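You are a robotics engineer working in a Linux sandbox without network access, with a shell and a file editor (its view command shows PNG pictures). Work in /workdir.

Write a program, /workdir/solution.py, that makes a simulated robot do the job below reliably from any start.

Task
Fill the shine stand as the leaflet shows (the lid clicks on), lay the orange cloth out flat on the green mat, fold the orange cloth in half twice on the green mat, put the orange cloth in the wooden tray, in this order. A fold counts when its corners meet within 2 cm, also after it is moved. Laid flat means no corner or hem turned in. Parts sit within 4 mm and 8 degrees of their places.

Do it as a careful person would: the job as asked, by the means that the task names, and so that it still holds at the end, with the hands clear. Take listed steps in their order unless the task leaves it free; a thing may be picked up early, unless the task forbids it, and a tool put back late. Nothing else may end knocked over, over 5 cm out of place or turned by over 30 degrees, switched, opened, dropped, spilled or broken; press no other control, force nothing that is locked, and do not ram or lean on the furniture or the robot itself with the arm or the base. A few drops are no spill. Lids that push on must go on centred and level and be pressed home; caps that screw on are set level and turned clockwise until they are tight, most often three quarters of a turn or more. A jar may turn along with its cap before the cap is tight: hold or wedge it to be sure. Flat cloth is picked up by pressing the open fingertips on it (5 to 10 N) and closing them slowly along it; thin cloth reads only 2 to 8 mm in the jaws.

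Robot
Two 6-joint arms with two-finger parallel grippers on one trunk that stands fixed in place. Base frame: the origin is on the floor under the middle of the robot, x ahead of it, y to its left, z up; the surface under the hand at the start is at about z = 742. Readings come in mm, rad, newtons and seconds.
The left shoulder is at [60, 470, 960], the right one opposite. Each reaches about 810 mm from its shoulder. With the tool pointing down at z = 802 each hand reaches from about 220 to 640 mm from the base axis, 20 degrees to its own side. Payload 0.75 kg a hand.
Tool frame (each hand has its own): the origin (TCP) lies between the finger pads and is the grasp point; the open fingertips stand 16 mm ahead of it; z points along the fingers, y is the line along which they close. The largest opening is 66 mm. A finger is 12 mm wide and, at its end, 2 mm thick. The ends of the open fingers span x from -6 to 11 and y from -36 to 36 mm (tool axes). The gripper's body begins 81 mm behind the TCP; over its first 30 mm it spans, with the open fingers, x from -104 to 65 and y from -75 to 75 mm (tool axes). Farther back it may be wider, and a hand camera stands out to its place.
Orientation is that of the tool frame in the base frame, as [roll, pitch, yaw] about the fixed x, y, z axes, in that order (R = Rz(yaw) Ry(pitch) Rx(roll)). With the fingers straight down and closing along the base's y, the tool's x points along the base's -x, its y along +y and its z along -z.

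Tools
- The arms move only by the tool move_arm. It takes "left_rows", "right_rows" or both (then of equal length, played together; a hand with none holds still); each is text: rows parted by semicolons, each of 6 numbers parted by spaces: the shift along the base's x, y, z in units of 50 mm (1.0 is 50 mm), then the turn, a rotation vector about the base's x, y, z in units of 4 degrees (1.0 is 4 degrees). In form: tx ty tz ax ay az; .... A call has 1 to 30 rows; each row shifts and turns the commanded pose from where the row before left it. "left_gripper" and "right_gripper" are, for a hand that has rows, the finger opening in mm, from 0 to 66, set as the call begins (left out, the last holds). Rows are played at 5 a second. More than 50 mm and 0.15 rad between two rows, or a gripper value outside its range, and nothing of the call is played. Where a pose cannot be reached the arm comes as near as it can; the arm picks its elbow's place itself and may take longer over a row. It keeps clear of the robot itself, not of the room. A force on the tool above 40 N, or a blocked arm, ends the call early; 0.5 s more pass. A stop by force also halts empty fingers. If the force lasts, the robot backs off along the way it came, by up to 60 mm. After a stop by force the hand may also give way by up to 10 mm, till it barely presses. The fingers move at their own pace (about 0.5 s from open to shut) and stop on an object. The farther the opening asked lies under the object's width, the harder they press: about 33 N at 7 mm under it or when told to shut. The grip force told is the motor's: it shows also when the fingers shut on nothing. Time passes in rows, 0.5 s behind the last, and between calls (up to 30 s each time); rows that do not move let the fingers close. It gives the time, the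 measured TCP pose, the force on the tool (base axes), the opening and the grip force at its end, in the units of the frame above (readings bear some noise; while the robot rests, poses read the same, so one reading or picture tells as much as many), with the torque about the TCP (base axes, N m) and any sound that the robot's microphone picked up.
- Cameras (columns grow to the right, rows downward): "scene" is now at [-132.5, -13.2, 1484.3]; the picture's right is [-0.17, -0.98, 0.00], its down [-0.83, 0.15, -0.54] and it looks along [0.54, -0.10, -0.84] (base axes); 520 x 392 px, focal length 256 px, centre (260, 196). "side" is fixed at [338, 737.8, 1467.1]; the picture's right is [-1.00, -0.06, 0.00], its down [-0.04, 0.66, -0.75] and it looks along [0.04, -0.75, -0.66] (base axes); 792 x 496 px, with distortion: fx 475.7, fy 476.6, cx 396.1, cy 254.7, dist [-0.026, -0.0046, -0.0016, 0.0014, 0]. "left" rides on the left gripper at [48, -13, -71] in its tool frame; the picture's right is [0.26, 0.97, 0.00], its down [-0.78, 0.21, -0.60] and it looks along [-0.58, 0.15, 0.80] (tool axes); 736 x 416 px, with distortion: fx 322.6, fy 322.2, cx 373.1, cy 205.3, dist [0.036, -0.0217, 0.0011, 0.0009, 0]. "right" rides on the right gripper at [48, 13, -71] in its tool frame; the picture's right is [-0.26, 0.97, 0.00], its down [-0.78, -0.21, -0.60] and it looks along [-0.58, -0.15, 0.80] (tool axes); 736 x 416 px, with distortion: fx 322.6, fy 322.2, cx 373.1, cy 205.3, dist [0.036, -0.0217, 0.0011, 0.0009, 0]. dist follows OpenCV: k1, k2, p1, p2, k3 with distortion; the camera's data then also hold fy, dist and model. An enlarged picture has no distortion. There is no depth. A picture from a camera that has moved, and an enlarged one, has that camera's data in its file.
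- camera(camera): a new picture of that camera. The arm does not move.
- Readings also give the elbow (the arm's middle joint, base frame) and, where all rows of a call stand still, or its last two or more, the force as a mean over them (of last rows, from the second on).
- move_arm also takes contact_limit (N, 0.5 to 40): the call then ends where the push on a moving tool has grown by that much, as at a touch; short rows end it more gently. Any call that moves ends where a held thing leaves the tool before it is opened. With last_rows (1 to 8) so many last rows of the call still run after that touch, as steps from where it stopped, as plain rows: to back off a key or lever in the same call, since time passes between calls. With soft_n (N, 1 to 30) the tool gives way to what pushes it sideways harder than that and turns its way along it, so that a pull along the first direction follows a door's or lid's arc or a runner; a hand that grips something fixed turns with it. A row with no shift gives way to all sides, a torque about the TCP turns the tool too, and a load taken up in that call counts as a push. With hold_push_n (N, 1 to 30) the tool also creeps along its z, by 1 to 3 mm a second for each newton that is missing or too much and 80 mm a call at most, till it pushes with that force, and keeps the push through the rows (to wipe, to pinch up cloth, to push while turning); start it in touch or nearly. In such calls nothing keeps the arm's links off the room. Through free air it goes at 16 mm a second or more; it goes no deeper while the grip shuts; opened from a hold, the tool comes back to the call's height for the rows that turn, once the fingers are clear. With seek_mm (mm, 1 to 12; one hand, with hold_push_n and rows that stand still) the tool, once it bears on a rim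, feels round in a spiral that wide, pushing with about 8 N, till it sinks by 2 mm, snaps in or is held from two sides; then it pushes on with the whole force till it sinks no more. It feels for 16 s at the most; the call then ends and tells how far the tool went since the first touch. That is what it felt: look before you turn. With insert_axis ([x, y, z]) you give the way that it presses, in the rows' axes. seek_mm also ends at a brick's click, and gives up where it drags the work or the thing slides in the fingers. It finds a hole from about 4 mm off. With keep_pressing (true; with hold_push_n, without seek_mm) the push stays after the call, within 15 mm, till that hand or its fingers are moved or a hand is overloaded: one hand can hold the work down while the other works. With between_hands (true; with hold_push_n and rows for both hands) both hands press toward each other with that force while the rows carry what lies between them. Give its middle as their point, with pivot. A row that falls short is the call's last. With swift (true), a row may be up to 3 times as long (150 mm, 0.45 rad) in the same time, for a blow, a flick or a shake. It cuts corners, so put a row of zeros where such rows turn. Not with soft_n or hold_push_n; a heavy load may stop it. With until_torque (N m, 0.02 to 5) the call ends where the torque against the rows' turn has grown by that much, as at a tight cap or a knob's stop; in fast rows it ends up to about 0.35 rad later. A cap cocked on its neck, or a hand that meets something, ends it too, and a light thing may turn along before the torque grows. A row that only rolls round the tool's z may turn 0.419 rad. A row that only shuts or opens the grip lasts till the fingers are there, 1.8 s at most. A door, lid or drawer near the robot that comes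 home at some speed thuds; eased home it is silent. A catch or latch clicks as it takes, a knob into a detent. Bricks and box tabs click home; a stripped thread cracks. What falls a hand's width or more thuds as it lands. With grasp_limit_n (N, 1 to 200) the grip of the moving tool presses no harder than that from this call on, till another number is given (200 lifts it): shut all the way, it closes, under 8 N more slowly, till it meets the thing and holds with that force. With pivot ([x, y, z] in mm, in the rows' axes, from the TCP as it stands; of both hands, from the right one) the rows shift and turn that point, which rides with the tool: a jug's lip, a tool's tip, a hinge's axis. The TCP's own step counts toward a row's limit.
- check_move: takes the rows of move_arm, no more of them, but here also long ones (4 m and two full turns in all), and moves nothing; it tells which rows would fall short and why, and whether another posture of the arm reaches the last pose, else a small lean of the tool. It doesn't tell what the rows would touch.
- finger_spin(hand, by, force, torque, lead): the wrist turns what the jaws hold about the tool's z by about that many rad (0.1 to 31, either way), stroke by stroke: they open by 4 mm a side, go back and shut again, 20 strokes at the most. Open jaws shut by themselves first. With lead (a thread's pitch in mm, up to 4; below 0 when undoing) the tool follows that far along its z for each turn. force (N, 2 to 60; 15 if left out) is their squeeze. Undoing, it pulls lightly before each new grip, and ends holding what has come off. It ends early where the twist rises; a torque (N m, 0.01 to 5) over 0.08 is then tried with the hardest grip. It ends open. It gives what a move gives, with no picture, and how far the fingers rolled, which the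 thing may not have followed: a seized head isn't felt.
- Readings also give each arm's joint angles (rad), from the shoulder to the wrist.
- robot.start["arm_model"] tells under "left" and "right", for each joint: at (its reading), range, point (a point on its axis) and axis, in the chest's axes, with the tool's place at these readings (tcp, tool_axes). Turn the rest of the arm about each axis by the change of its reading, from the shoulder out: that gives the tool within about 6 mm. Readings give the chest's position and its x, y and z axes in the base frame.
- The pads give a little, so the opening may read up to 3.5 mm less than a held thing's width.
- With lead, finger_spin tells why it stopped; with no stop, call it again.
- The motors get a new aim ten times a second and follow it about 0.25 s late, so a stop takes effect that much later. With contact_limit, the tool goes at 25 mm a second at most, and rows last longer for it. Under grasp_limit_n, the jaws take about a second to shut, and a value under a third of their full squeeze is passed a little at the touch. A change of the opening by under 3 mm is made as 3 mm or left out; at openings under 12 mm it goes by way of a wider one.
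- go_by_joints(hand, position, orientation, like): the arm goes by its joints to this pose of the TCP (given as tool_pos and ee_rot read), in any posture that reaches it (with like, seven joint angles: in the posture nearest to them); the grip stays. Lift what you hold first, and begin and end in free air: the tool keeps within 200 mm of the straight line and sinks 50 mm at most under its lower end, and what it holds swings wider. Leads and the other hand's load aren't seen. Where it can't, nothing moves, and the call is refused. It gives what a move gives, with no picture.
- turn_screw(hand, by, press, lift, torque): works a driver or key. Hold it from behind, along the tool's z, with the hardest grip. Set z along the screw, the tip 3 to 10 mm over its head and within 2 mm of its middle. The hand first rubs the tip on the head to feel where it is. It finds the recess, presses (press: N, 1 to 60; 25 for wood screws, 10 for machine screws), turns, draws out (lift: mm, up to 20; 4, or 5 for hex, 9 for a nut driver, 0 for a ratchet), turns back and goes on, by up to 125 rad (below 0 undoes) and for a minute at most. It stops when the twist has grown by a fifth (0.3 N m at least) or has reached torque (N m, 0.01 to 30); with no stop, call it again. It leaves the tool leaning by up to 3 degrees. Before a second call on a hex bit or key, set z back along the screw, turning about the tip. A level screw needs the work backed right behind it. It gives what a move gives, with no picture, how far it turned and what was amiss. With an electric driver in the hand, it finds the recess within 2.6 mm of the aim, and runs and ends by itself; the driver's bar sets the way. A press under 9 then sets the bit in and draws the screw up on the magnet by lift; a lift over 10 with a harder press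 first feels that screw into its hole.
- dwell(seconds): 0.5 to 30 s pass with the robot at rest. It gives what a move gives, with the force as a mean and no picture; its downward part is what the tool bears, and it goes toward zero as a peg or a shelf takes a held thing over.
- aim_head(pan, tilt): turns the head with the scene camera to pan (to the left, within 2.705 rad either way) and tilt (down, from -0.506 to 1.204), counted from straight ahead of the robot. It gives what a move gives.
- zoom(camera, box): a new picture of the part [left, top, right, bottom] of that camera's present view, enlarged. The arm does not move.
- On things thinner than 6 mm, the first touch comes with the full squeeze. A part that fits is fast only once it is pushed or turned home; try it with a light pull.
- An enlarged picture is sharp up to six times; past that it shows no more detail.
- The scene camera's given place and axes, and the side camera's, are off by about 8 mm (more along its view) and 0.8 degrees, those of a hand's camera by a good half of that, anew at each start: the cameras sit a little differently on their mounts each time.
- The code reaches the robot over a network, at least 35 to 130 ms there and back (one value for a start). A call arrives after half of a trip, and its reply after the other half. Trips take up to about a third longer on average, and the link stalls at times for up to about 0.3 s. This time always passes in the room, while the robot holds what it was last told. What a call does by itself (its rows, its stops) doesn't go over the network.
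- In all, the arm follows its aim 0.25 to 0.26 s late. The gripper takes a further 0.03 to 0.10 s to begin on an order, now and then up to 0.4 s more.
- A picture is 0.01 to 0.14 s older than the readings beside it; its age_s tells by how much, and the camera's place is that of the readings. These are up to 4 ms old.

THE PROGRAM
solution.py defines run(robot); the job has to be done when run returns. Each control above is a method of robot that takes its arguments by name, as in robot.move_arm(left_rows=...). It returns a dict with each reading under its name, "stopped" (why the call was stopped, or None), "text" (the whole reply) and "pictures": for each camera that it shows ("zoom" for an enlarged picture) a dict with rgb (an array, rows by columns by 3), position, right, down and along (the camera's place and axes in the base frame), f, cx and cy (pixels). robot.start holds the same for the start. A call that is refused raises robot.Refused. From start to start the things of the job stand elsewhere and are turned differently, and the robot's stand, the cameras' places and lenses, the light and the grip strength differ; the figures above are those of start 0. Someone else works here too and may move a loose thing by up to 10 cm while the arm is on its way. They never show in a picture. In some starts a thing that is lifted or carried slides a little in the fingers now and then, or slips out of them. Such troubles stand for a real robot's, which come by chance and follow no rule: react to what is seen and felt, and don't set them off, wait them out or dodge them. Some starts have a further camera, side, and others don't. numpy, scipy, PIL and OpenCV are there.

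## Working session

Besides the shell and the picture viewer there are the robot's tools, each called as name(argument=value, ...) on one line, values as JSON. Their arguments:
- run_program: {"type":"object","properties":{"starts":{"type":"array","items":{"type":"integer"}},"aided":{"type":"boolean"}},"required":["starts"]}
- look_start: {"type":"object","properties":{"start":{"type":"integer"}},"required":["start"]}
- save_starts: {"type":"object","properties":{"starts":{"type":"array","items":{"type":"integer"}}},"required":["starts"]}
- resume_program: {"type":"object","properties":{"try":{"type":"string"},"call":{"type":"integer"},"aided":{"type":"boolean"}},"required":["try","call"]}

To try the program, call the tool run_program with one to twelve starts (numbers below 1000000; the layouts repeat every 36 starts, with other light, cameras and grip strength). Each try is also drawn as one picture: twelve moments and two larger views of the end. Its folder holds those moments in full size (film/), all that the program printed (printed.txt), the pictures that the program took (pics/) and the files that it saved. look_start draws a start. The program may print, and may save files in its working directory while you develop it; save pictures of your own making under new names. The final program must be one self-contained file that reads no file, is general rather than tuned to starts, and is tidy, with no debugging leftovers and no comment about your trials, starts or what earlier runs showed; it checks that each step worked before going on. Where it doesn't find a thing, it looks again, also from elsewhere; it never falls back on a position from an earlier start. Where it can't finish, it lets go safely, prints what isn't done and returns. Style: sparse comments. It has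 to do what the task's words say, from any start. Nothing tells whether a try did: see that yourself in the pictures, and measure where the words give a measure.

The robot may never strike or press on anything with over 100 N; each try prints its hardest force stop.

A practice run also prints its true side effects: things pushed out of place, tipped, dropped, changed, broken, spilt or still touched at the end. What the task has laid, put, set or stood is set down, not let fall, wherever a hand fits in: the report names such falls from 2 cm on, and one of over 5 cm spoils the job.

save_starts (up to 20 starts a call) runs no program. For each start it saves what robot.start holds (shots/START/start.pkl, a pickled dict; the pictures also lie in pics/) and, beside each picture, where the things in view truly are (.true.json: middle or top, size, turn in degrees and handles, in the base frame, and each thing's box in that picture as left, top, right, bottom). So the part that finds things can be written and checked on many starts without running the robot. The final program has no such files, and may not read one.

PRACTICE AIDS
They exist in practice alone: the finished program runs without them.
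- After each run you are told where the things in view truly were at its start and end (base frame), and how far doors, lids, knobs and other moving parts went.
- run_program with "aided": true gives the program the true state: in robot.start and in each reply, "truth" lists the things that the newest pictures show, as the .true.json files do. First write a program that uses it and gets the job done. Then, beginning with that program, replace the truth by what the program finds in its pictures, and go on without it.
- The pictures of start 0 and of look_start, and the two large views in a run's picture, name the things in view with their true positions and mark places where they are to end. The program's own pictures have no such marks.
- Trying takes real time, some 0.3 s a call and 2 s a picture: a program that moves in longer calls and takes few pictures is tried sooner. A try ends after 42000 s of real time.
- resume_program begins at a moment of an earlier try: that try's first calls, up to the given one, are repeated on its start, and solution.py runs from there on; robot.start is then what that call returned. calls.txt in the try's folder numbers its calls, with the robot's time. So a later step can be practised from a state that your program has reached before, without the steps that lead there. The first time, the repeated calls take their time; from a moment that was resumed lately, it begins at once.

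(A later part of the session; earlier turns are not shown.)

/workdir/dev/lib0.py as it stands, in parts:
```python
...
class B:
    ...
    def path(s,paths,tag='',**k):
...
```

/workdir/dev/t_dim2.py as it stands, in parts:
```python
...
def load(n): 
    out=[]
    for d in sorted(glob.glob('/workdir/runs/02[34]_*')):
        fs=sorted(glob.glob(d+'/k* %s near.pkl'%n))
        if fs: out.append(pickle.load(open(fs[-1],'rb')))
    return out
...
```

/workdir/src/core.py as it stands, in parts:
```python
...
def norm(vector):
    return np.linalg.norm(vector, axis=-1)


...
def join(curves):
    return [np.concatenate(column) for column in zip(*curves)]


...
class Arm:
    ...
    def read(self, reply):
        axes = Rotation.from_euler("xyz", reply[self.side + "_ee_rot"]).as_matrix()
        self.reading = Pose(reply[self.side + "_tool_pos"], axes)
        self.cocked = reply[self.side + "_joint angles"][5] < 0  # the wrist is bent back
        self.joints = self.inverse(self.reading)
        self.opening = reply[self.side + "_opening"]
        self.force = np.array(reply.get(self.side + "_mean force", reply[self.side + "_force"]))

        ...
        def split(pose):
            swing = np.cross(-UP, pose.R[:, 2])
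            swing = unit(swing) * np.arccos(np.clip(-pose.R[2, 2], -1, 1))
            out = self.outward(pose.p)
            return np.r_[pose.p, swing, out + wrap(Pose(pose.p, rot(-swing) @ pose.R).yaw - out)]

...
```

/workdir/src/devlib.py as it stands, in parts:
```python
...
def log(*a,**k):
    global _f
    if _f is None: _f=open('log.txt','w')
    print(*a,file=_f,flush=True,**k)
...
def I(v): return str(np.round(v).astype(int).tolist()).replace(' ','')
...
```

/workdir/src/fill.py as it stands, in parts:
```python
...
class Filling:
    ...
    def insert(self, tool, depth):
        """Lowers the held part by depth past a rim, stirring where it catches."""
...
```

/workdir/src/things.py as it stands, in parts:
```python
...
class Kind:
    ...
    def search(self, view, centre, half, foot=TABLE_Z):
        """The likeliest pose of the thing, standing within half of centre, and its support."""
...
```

View /workdir/tmp/v.png

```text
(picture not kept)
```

```bash
cd /workdir
for s in 1 4 8 12 15 16; do grep -hE "TR s[01]" runs/069_start$s/log.txt | sed 's/\[\[.*\]\] tip/tip/' | tr '\n' ' '; echo; done; for s in 2 3; do grep -hE "NOTE (turn|up)|TR (enter|t[123])" runs/069_start$s/log.txt| sed 's/FL,FR,NR,NL//; s/seen//'; done;  grep -hE "NOTE (flat|lay1)|^lift" runs/069_start16/log.txt
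python3 - <<'E'
import cv2,numpy as np
R=[]
for n in ('s0','s1','s2'):
    R.append(np.hstack([cv2.imread(f'runs/069_start{s}/v_{n}.png')[70:330,230:490] for s in (1,12,4,8,15,16)]))
def ld(f): a=cv2.imread(f); return cv2.resize(a,(260,196),interpolation=cv2.INTER_AREA)
R.append(np.hstack([ld(f'runs/069_start{s}/v_{n}.png') for s,n in ((2,'up'),(2,'t1'),(3,'up'),(3,'t1'),(16,'flat'),(16,'lay1'))]))
cv2.imwrite('tmp/v.png',np.vstack(R))
E
```

```text
TR s0 tip [2,-1,12] lag [2,-2,0] F [-5,-6,7] [0.0, 25.6] TR s1 tip [3,28,13] lag [2,-2,-1] F [-4,-3,2] [0.0, 25.9] 
TR s0 tip [2,2,12] lag [2,1,0] F [-6,-4,6] [0.0, 25.3] TR s1 tip [5,28,12] lag [5,-2,-2] F [-4,-5,5] [0.0, 25.7] 
TR s0 tip [1,-1,12] lag [2,-1,1] F [-4,-2,4] [0.0, 26.3] TR s1 tip [3,27,12] lag [3,-3,-1] F [-5,-3,2] [0.0, 26.5] 
TR s0 tip [2,0,12] lag [2,-1,1] F [-6,-2,4] [0.0, 25.8] TR s1 tip [1,31,14] lag [1,1,1] F [-5,-2,2] [0.0, 25.9] 
TR s0 tip [3,1,13] lag [3,0,1] F [-4,-2,2] [0.0, 26.0] TR s1 tip [3,31,15] lag [3,1,2] F [-5,-3,3] [0.0, 26.0] 
TR s0 tip [2,0,13] lag [2,-1,1] F [-4,-3,4] [0.0, 26.0] TR s1 tip [2,29,14] lag [2,0,0] F [-5,-3,3] [0.0, 26.3] 
NOTE turn  [[-121,-22,1],[171,-35,1],[184,-30,2],[-110,-21,3]]  
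NOTE up  [[0,0,1],[293,15,1],[304,21,3],[6,21,3]]  
TR enter left [49,133,57] was [-1,16,0] 7.9
TR t1 [[0,0,1],[292,15,1],[304,21,3],[7,23,3]] tip [59,108,27] lag [-2,3,-2] F [-2,-3,2] [7.9, 55.4]
TR t2 [[21,-17,22],[292,15,1],[301,20,2],[47,29,6]] tip [52,43,31] lag [0,3,2] F [2,3,-4] [7.8, 55.4]
TR t3 [[17,0,37],[292,15,1],[301,20,2],[42,35,4]] tip [25,44,28] lag [0,1,0] F [-4,-1,2] [7.8, 55.4]
NOTE turn  [[-136,-20,1],[157,-44,1],[164,-51,1],[-127,-20,3]]  
NOTE up  [[0,0,1],[299,1,1],[306,-3,1],[8,5,6]]  
TR enter left [68,112,57] was [23,-5,0] 2.4
NOTE up  [[1,0,1],[298,-25,1],[305,-30,1],[9,4,4]]  
TR enter left [80,109,57] was [35,-29,0] 2.4
NOTE up  [[0,0,1],[293,-57,1],[300,-62,1],[10,3,4]]  
TR enter left [87,103,57] was [42,-59,0] 2.4
TR t1 [[21,81,1],[268,-53,1],[273,-59,1],[33,74,3]] tip [85,75,28] lag [0,1,-1] F [-2,-4,2] [2.4, 56.4]
TR t2 [[8,42,1],[268,-53,1],[273,-59,1],[23,32,1]] tip [53,37,32] lag [2,-2,2] F [2,4,-4] [2.4, 56.4]
TR t3 [[7,42,1],[268,-53,1],[273,-59,1],[23,31,1]] tip [26,43,28] lag [1,0,1] F [-2,-1,2] [2.4, 56.4]
lift 16 l 2.3 5.8 -1.6 F8 -8 -2 o2.1 r 1.5 1.5 -0.8 F0 0 -3 o2.3
NOTE flat FL,FR,NR,NL [[111,226,3],[171,-59,1],[-176,-138,1],[-203,143,1]] seen 
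lift 33 l 0.5 2.9 -2.4 F0 0 -3 o2.9 r 1.9 2.1 1.1 F1 0 -4 o2.3
NOTE lay1 FL,FR,NR,NL [[-1,205,-1],[-39,-85,2],[182,-133,147],[180,145,155]] seen [[-3,203],[-38,-85]]
lift 64 l -0.0 -2.0 0.7 F5 -6 -3 o2.1
```

View /workdir/tmp/v.png

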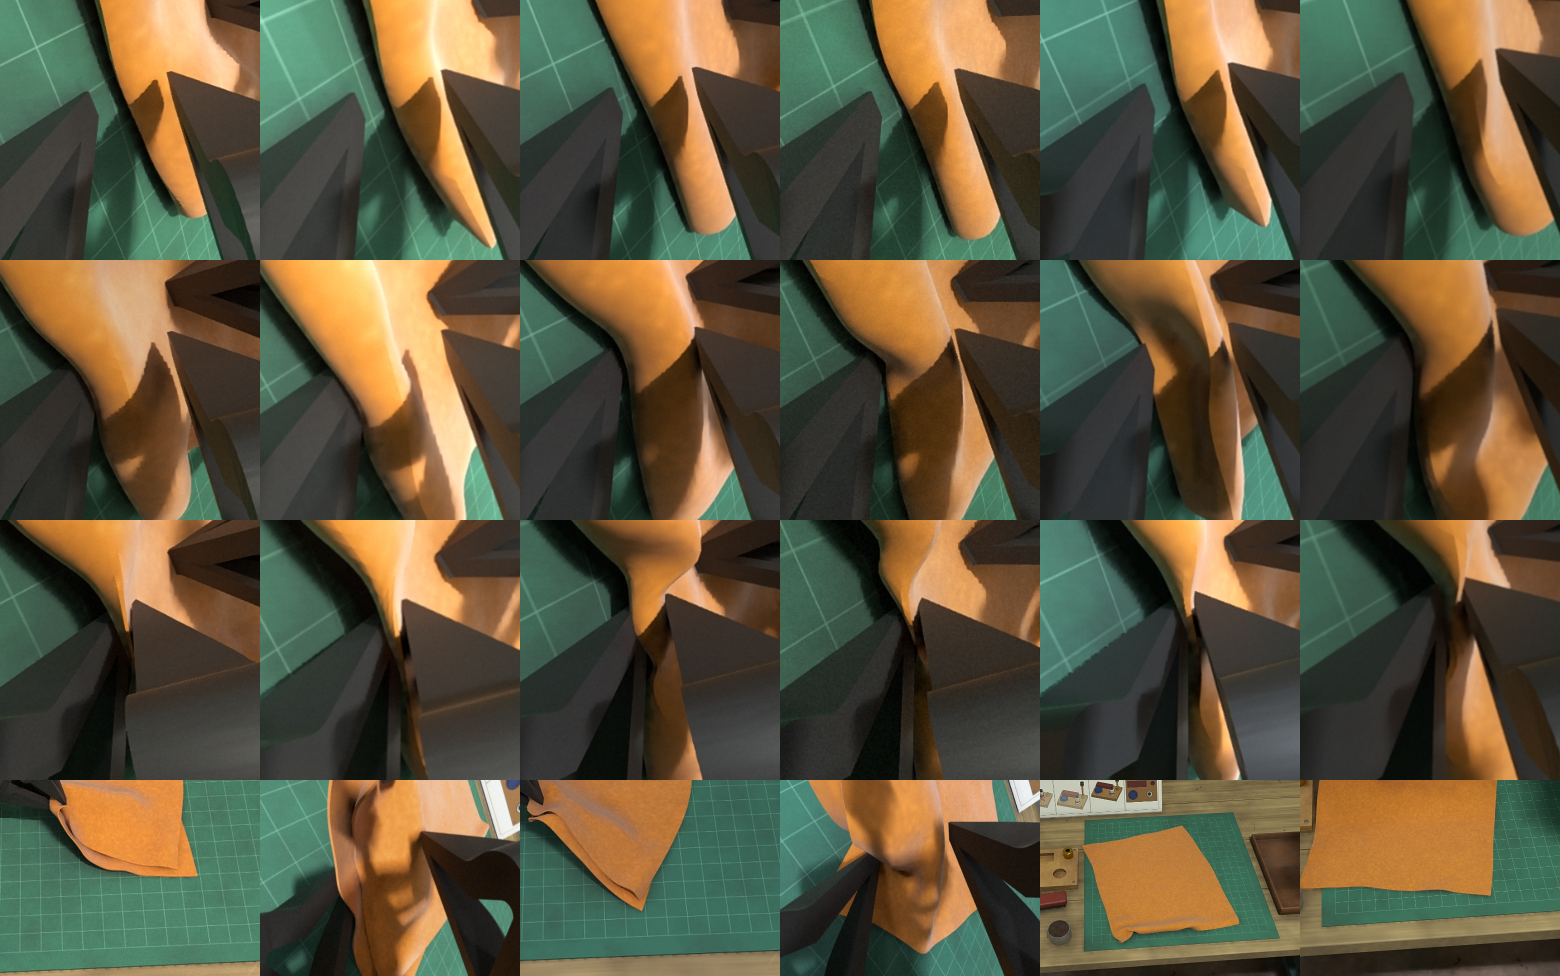

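```bash
cd /workdir && python3 - <<'E'
import glob,re,numpy as np,sys,pickle,cv2
sys.path.insert(0,'src')
from cloth import *
for d in sorted(glob.glob('runs/054_*')+glob.glob('runs/06[569]_*')):
    for l in open(d+'/log.txt'):
        if l.startswith('NOTE flat'):
            c=np.array(eval(re.search(r'\[\[.*\]\]',l).group(0))); s=norm(c-np.roll(c,-1,0)).round().astype(int)
            print(d[5:],*s,'z',c[:,2].max(),'max',np.abs(c[:,:2]).max(),end=' | ')
print()
ims=[]
for f in sorted(glob.glob('runs/069_start3/k*')):
    if 'turn' in f or 'up' in f:
        v,mat,F,c=pickle.load(open(f,'rb')); print(f[-12:],I(c),round(F.yaw*57,1)); ims.append(cv2.resize(v.rgb[...,::-1],(390,294)))
cv2.imwrite('tmp/v.png',np.hstack(ims))
E
grep -E "still|^lift" runs/069_start3/log.txt; grep -h "TR enter" runs/06[569]*/log.txt | cut -c15- | tr '\n' '|'
```

```text
054_start1 291 351 290 351 z 2 max 183 | 054_start12 292 350 293 346 z 5 max 215 | 054_start15 292 350 294 352 z 2 max 211 | 054_start2 292 348 291 351 z 2 max 207 | 054_start4 291 351 291 348 z 1 max 210 | 054_start5 292 349 292 351 z 2 max 217 | 054_start7 290 348 292 350 z 2 max 180 | 054_start8 289 353 293 350 z 4 max 218 | 065_start1 292 349 291 351 z 2 max 181 | 065_start12 292 351 291 347 z 5 max 218 | 065_start15 292 352 293 350 z 2 max 211 | 065_start2 293 349 290 352 z 2 max 208 | 065_start3 289 349 294 350 z 2 max 208 | 065_start4 290 349 292 349 z 2 max 208 | 065_start5 292 348 293 353 z 2 max 220 | 065_start8 291 351 292 354 z 2 max 221 | 066_start1 291 350 291 352 z 2 max 182 | 066_start12 290 348 292 350 z 5 max 221 | 066_start15 292 351 292 351 z 1 max 214 | 066_start2 292 348 289 351 z 2 max 207 | 066_start3 289 348 293 350 z 2 max 208 | 066_start4 294 353 291 348 z 2 max 208 | 066_start5 291 352 289 338 z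 9 max 224 | 066_start8 280 336 291 351 z 2 max 215 | 069_start1 291 350 289 352 z 2 max 181 | 069_start12 291 350 290 348 z 6 max 222 | 069_start15 292 351 293 351 z 2 max 214 | 069_start16 291 356 282 325 z 3 max 226 | 069_start2 292 348 291 350 z 2 max 207 | 069_start3 291 347 292 351 z 2 max 208 | 069_start4 291 348 288 350 z 2 max 209 | 069_start8 291 353 292 351 z 2 max 217 | 
k04 turn.pkl [[363,-125,743],[656,-153,743],[663,-160,743],[372,-125,745]] -0.8
3/k05 up.pkl [[339,-117,743],[637,-145,743],[644,-150,743],[348,-113,748]] -5.6
3/k06 up.pkl [[332,-92,743],[625,-146,743],[632,-151,743],[341,-89,746]] -5.6
3/k07 up.pkl [[327,-61,743],[613,-146,743],[619,-152,743],[337,-59,746]] -5.6
still 1471 6
lift 15 l 3.3 0.8 -0.9 F0 -2 -2 o2.4 r 2.2 -0.7 0.5 F-1 0 -3 o2.4
still 1544 5
lift 32 l 0.3 -0.5 -0.6 F1 -2 -3 o2.4 r 2.3 1.4 0.7 F0 0 -4 o2.4
still 1406 0
still 1482 0
lift 62 l 2.3 -2.0 2.2 F1 -1 -2 o2.4
6] span 139 left [58,118,57] was [9,6,0]|04] span 132 left [57,126,57] was [1,21,0]|09] span 136 left [47,131,57] was [1,22,0]|5] span 138 left [45,127,57] was [1,16,0]|9] span 138 left [54,121,57] was [6,10,0]|06] span 139 left [49,128,57] was [3,16,0]|05] span 131 left [48,127,57] was [-1,23,0]|9] span 139 left [60,101,57] was [15,-11,0]|[60,123,57] was [10,4,0] 2.2|[58,105,57] was [12,-12,0] 2.2|[60,138,57] was [14,-8,0] 2.2|[52,128,57] was [7,10,0] 2.1|[46,134,57] was [3,15,0] 4.3|[50,130,57] was [5,11,0] 2.4|[50,131,57] was [4,18,0] 2.0|[40,126,57] was [6,4,0] 2.4|[49,136,57] was [0,16,0] 2.2|[55,127,57] was [7,9,0] 2.2|[61,104,57] was [15,-13,0] 2.2|[63,136,57] was [17,-10,0] 2.2|[43,135,57] was [-2,20,0] 2.1|[28,131,57] was [-4,19,0] 2.1|[49,133,57] was [-1,16,0] 7.9|[68,112,57] was [23,-5,0] 2.4|[80,109,57] was [35,-29,0] 2.4|[87,103,57] was [42,-59,0] 2.4|[52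,127,57] was [3,8,0] 2.2|[49,130,57] was [4,12,0] 2.3|
```

View /workdir/tmp/v.png

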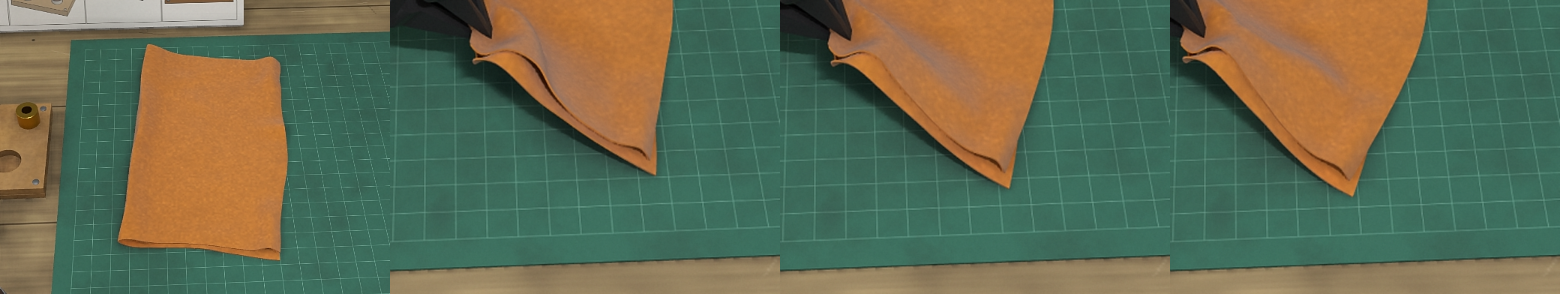

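```bash
cd /workdir && python3 - <<'E'
import glob,re
for d in sorted(glob.glob('runs/06[569]_*')):
    T={int(l.split()[0]):float(l.split()[1]) for l in open(d+'/calls.txt') if l[0].isdigit()}
    L=open(d+'/log.txt').read().split('\n')
    ls=[l for l in L if l.startswith('lift')]; e=[l for l in L if l.startswith('TR enter')]
    print(d[5:].ljust(12),[round(T[int(l.split()[1])-1]-T[int(l.split()[1])-2],1) for l in ls],ls[2][5:] if len(ls)>2 else '',e and e[0][e[0].index('left'):])
E
```

```text
065_start1   [1.1, 1.2, 1.0] 59 l 0.8 -0.5 -0.9 F1 -1 -3 o2.2 left [58,118,57] was [9,6,0]
065_start12  [1.2, 5.9, 1.1] 65 l 0.5 0.1 -4.1 F0 0 -3 o2.2 left [57,126,57] was [1,21,0]
065_start15  [1.1, 5.7, 1.0] 62 l -0.6 -0.3 -2.4 F0 -1 -2 o2.1 left [47,131,57] was [1,22,0]
065_start2   [1.2, 1.2, 1.0] 65 l 0.8 -0.6 0.6 F1 0 -3 o5.8 left [45,127,57] was [1,16,0]
065_start3   [1.3, 1.9, 1.1] 61 l 1.8 -1.0 1.8 F4 -4 -1 o2.4 left [54,121,57] was [6,10,0]
065_start4   [1.2, 1.3, 1.5] 67 l 1.2 0.9 3.0 F4 -4 -3 o2.0 left [49,128,57] was [3,16,0]
065_start5   [1.2, 5.8, 1.0] 66 l -0.5 -2.5 2.0 F3 -4 -2 o2.2 left [48,127,57] was [-1,23,0]
065_start8   [1.2, 1.3, 1.0] 60 l 2.5 -0.4 2.2 F2 -3 -3 o2.3 left [60,101,57] was [15,-11,0]
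066_start1   [1.3, 1.2, 1.0, 1.0] 60 l 2.5 -1.8 5.2 F3 -3 -2 o2.2 left [60,123,57] was [10,4,0] 2.2
066_start12  [1.2, 5.8, 1.0, 1.0] 65 l 3.7 0.4 0.4 F2 -3 -2 o2.2 left [58,105,57] was [12,-12,0] 2.2
066_start15  [1.2, 1.2, 1.0, 1.0] 67 l 2.6 -2.6 7.1 F4 -7 -2 o2.1 left [52,128,57] was [7,10,0] 2.1
066_start2   [1.1, 1.2, 0.9, 1.0] 63 l -1.7 0.1 -2.1 F1 -1 -2 o4.5 left [46,134,57] was [3,15,0] 4.3
066_start3   [1.3, 1.4, 1.0, 1.1] 61 l 0.6 -1.6 2.2 F2 -3 -3 o2.4 left [50,130,57] was [5,11,0] 2.4
066_start4   [1.3, 1.2, 1.6, 1.0] 67 l 0.3 -0.7 4.9 F7 -8 -3 o2.2 left [50,131,57] was [4,18,0] 2.0
066_start5   [1.2, 5.8, 1.0, 0.9] 65 l 1.4 -0.9 1.4 F0 0 -3 o2.4 left [40,126,57] was [6,4,0] 2.4
066_start8   [1.4, 1.2, 1.1, 1.0] 64 l 0.5 -0.1 0.9 F6 -6 -3 o2.2 left [49,136,57] was [0,16,0] 2.2
069_start1   [1.2, 1.2, 1.0] 61 l 0.6 1.5 -0.5 F0 0 -3 o2.2 left [55,127,57] was [7,9,0] 2.2
069_start12  [1.2, 5.8, 1.0] 65 l 5.9 -1.5 6.9 F6 -8 -1 o2.2 left [61,104,57] was [15,-13,0] 2.2
069_start15  [1.2, 1.2, 0.9] 67 l 1.5 -4.2 1.3 F1 0 -2 o2.1 left [43,135,57] was [-2,20,0] 2.1
069_start16  [1.4, 1.2, 1.1] 64 l -0.0 -2.0 0.7 F5 -6 -3 o2.1 left [28,131,57] was [-4,19,0] 2.1
069_start2   [1.2, 1.2, 1.0] 68 l 0.6 -1.0 -2.0 F1 0 -2 o7.6 left [49,133,57] was [-1,16,0] 7.9
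069_start3   [1.3, 1.3, 1.0] 62 l 2.3 -2.0 2.2 F1 -1 -2 o2.4 left [68,112,57] was [23,-5,0] 2.4
069_start4   [1.4, 1.4, 1.5] 67 l 3.1 2.8 1.1 F2 -2 -4 o2.0 left [52,127,57] was [3,8,0] 2.2
069_start8   [1.3, 1.4, 1.0] 62 l -0.6 -0.5 -1.2 F1 0 -2 o2.3 left [49,130,57] was [4,12,0] 2.3
```

```bash
cd /workdir
python3 - <<'E'
import glob,re,numpy as np
for d in sorted(glob.glob('runs/06[69]_*')):
    out=[]; seen=set()
    for l in open(d+'/log.txt'):
        k=l.split()[1] if len(l.split())>1 else ''
        if l.startswith(('NOTE turn','NOTE up','TR t1','TR t2','TR t3','RESULT f2')) and k not in seen:
            seen.add(k); c=np.array(eval(re.search(r'\[\[.*?\]\]',l).group(0))); out.append('%s %s'%(k,','.join(map(str,(c[3]-c[0])))))
        if l.startswith('TR held'):
            c=np.array(eval(re.search(r'\[\[.*?\]\]',l).group(0))); out.append('held %d,%d'%(c[0,0]-c[1,0],c[0,2]-c[1,2]))
    print(d[5:].ljust(12),*out,sep='  ')
E
python3 - <<'E'
import cv2,glob,numpy as np
a=[]
for d in ('069_start16','066_start5','069_start12','066_start8'):
    f=sorted(glob.glob('/workdir/runs/%s/pics/*zoom*.png'%d)+glob.glob('/workdir/runs/%s/pics/*zoom*.jpg'%d))
    a.append(np.vstack([cv2.resize(cv2.imread(x),(440,332),interpolation=cv2.INTER_AREA)[40:300] for x in (f[1],'/workdir/runs/%s/v_flat.png'%d)]))
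cv2.imwrite('/workdir/tmp/v.png',np.hstack(a))
E
```

```text
066_start1    turn 9,3,2  up 7,10,2  t1 7,10,2  t2 4,11,-3  t3 5,13,0  held 8,7  f2 15,5,4
066_start12   turn 5,7,2  up 5,8,2  t1 4,8,2  t2 -1,16,-3  t3 2,14,-5  held 5,9  f2 4,12,4
066_start15   turn 9,3,2  up 6,10,2  t1 6,10,2  t2 4,13,-3  t3 6,16,-1  held 8,9  f2 14,5,3
066_start2    turn 12,1,2  up 9,4,2  t1 9,5,2  t2 -1,13,0  t3 1,11,-5  held 5,7  f2 7,10,4
066_start3    turn 8,5,2  up 6,9,2  t1 6,9,2  t2 1,13,-2  t3 3,15,0  held 5,8  f2 5,10,4
066_start4    turn 14,-3,0  up 12,8,2  t1 10,10,2  t2 3,13,-3  t3 8,15,0  held 11,7  f2 15,8,2
066_start5    turn 7,-17,2  up 7,-6,1  t1 7,-6,1  t2 6,-9,4  t3 7,-9,12  held 9,-15  f2 7,-9,1
066_start8    turn 10,9,2  up 6,14,2  t1 6,13,2  t2 -6,24,14  t3 -31,20,14  held -20,12  f2 -10,21,-1
069_start1    turn 10,3,2  up 8,6,2  t1 8,6,2  t2 5,9,-2  t3 5,13,1  held 7,7  f2 12,4,4
069_start12   turn 7,9,2  up 6,10,2  t1 6,10,2  t2 0,19,-4  t3 5,17,-6  held 6,13  f2 4,15,2
069_start15   turn 9,-3,0  up 2,17,2  t1 2,17,2  t2 -4,21,-3  t3 0,19,-7  held 2,16  f2 3,18,4
069_start16   turn 13,7,6  up 10,11,6  t1 10,10,6  t2 3,17,6  t3 7,20,6  held 8,18  f2 7,15,9
069_start2    turn 11,1,2  up 6,21,2  t1 7,23,2  t2 26,46,-16  t3 25,35,-33  held 20,43  f2 144,98,-1
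069_start3    turn 9,0,2  up 8,5,5  t1 12,-7,2  t2 15,-10,0  t3 16,-11,0
069_start4    turn 11,4,2  up 8,11,2  t1 8,11,2  t2 4,11,-3  t3 6,13,0  held 9,5  f2 10,6,3
069_start8    turn 8,4,2  up 5,8,2  t1 5,8,2  t2 -4,18,4  t3 -3,16,-8  held 4,10  f2 8,12,3
```

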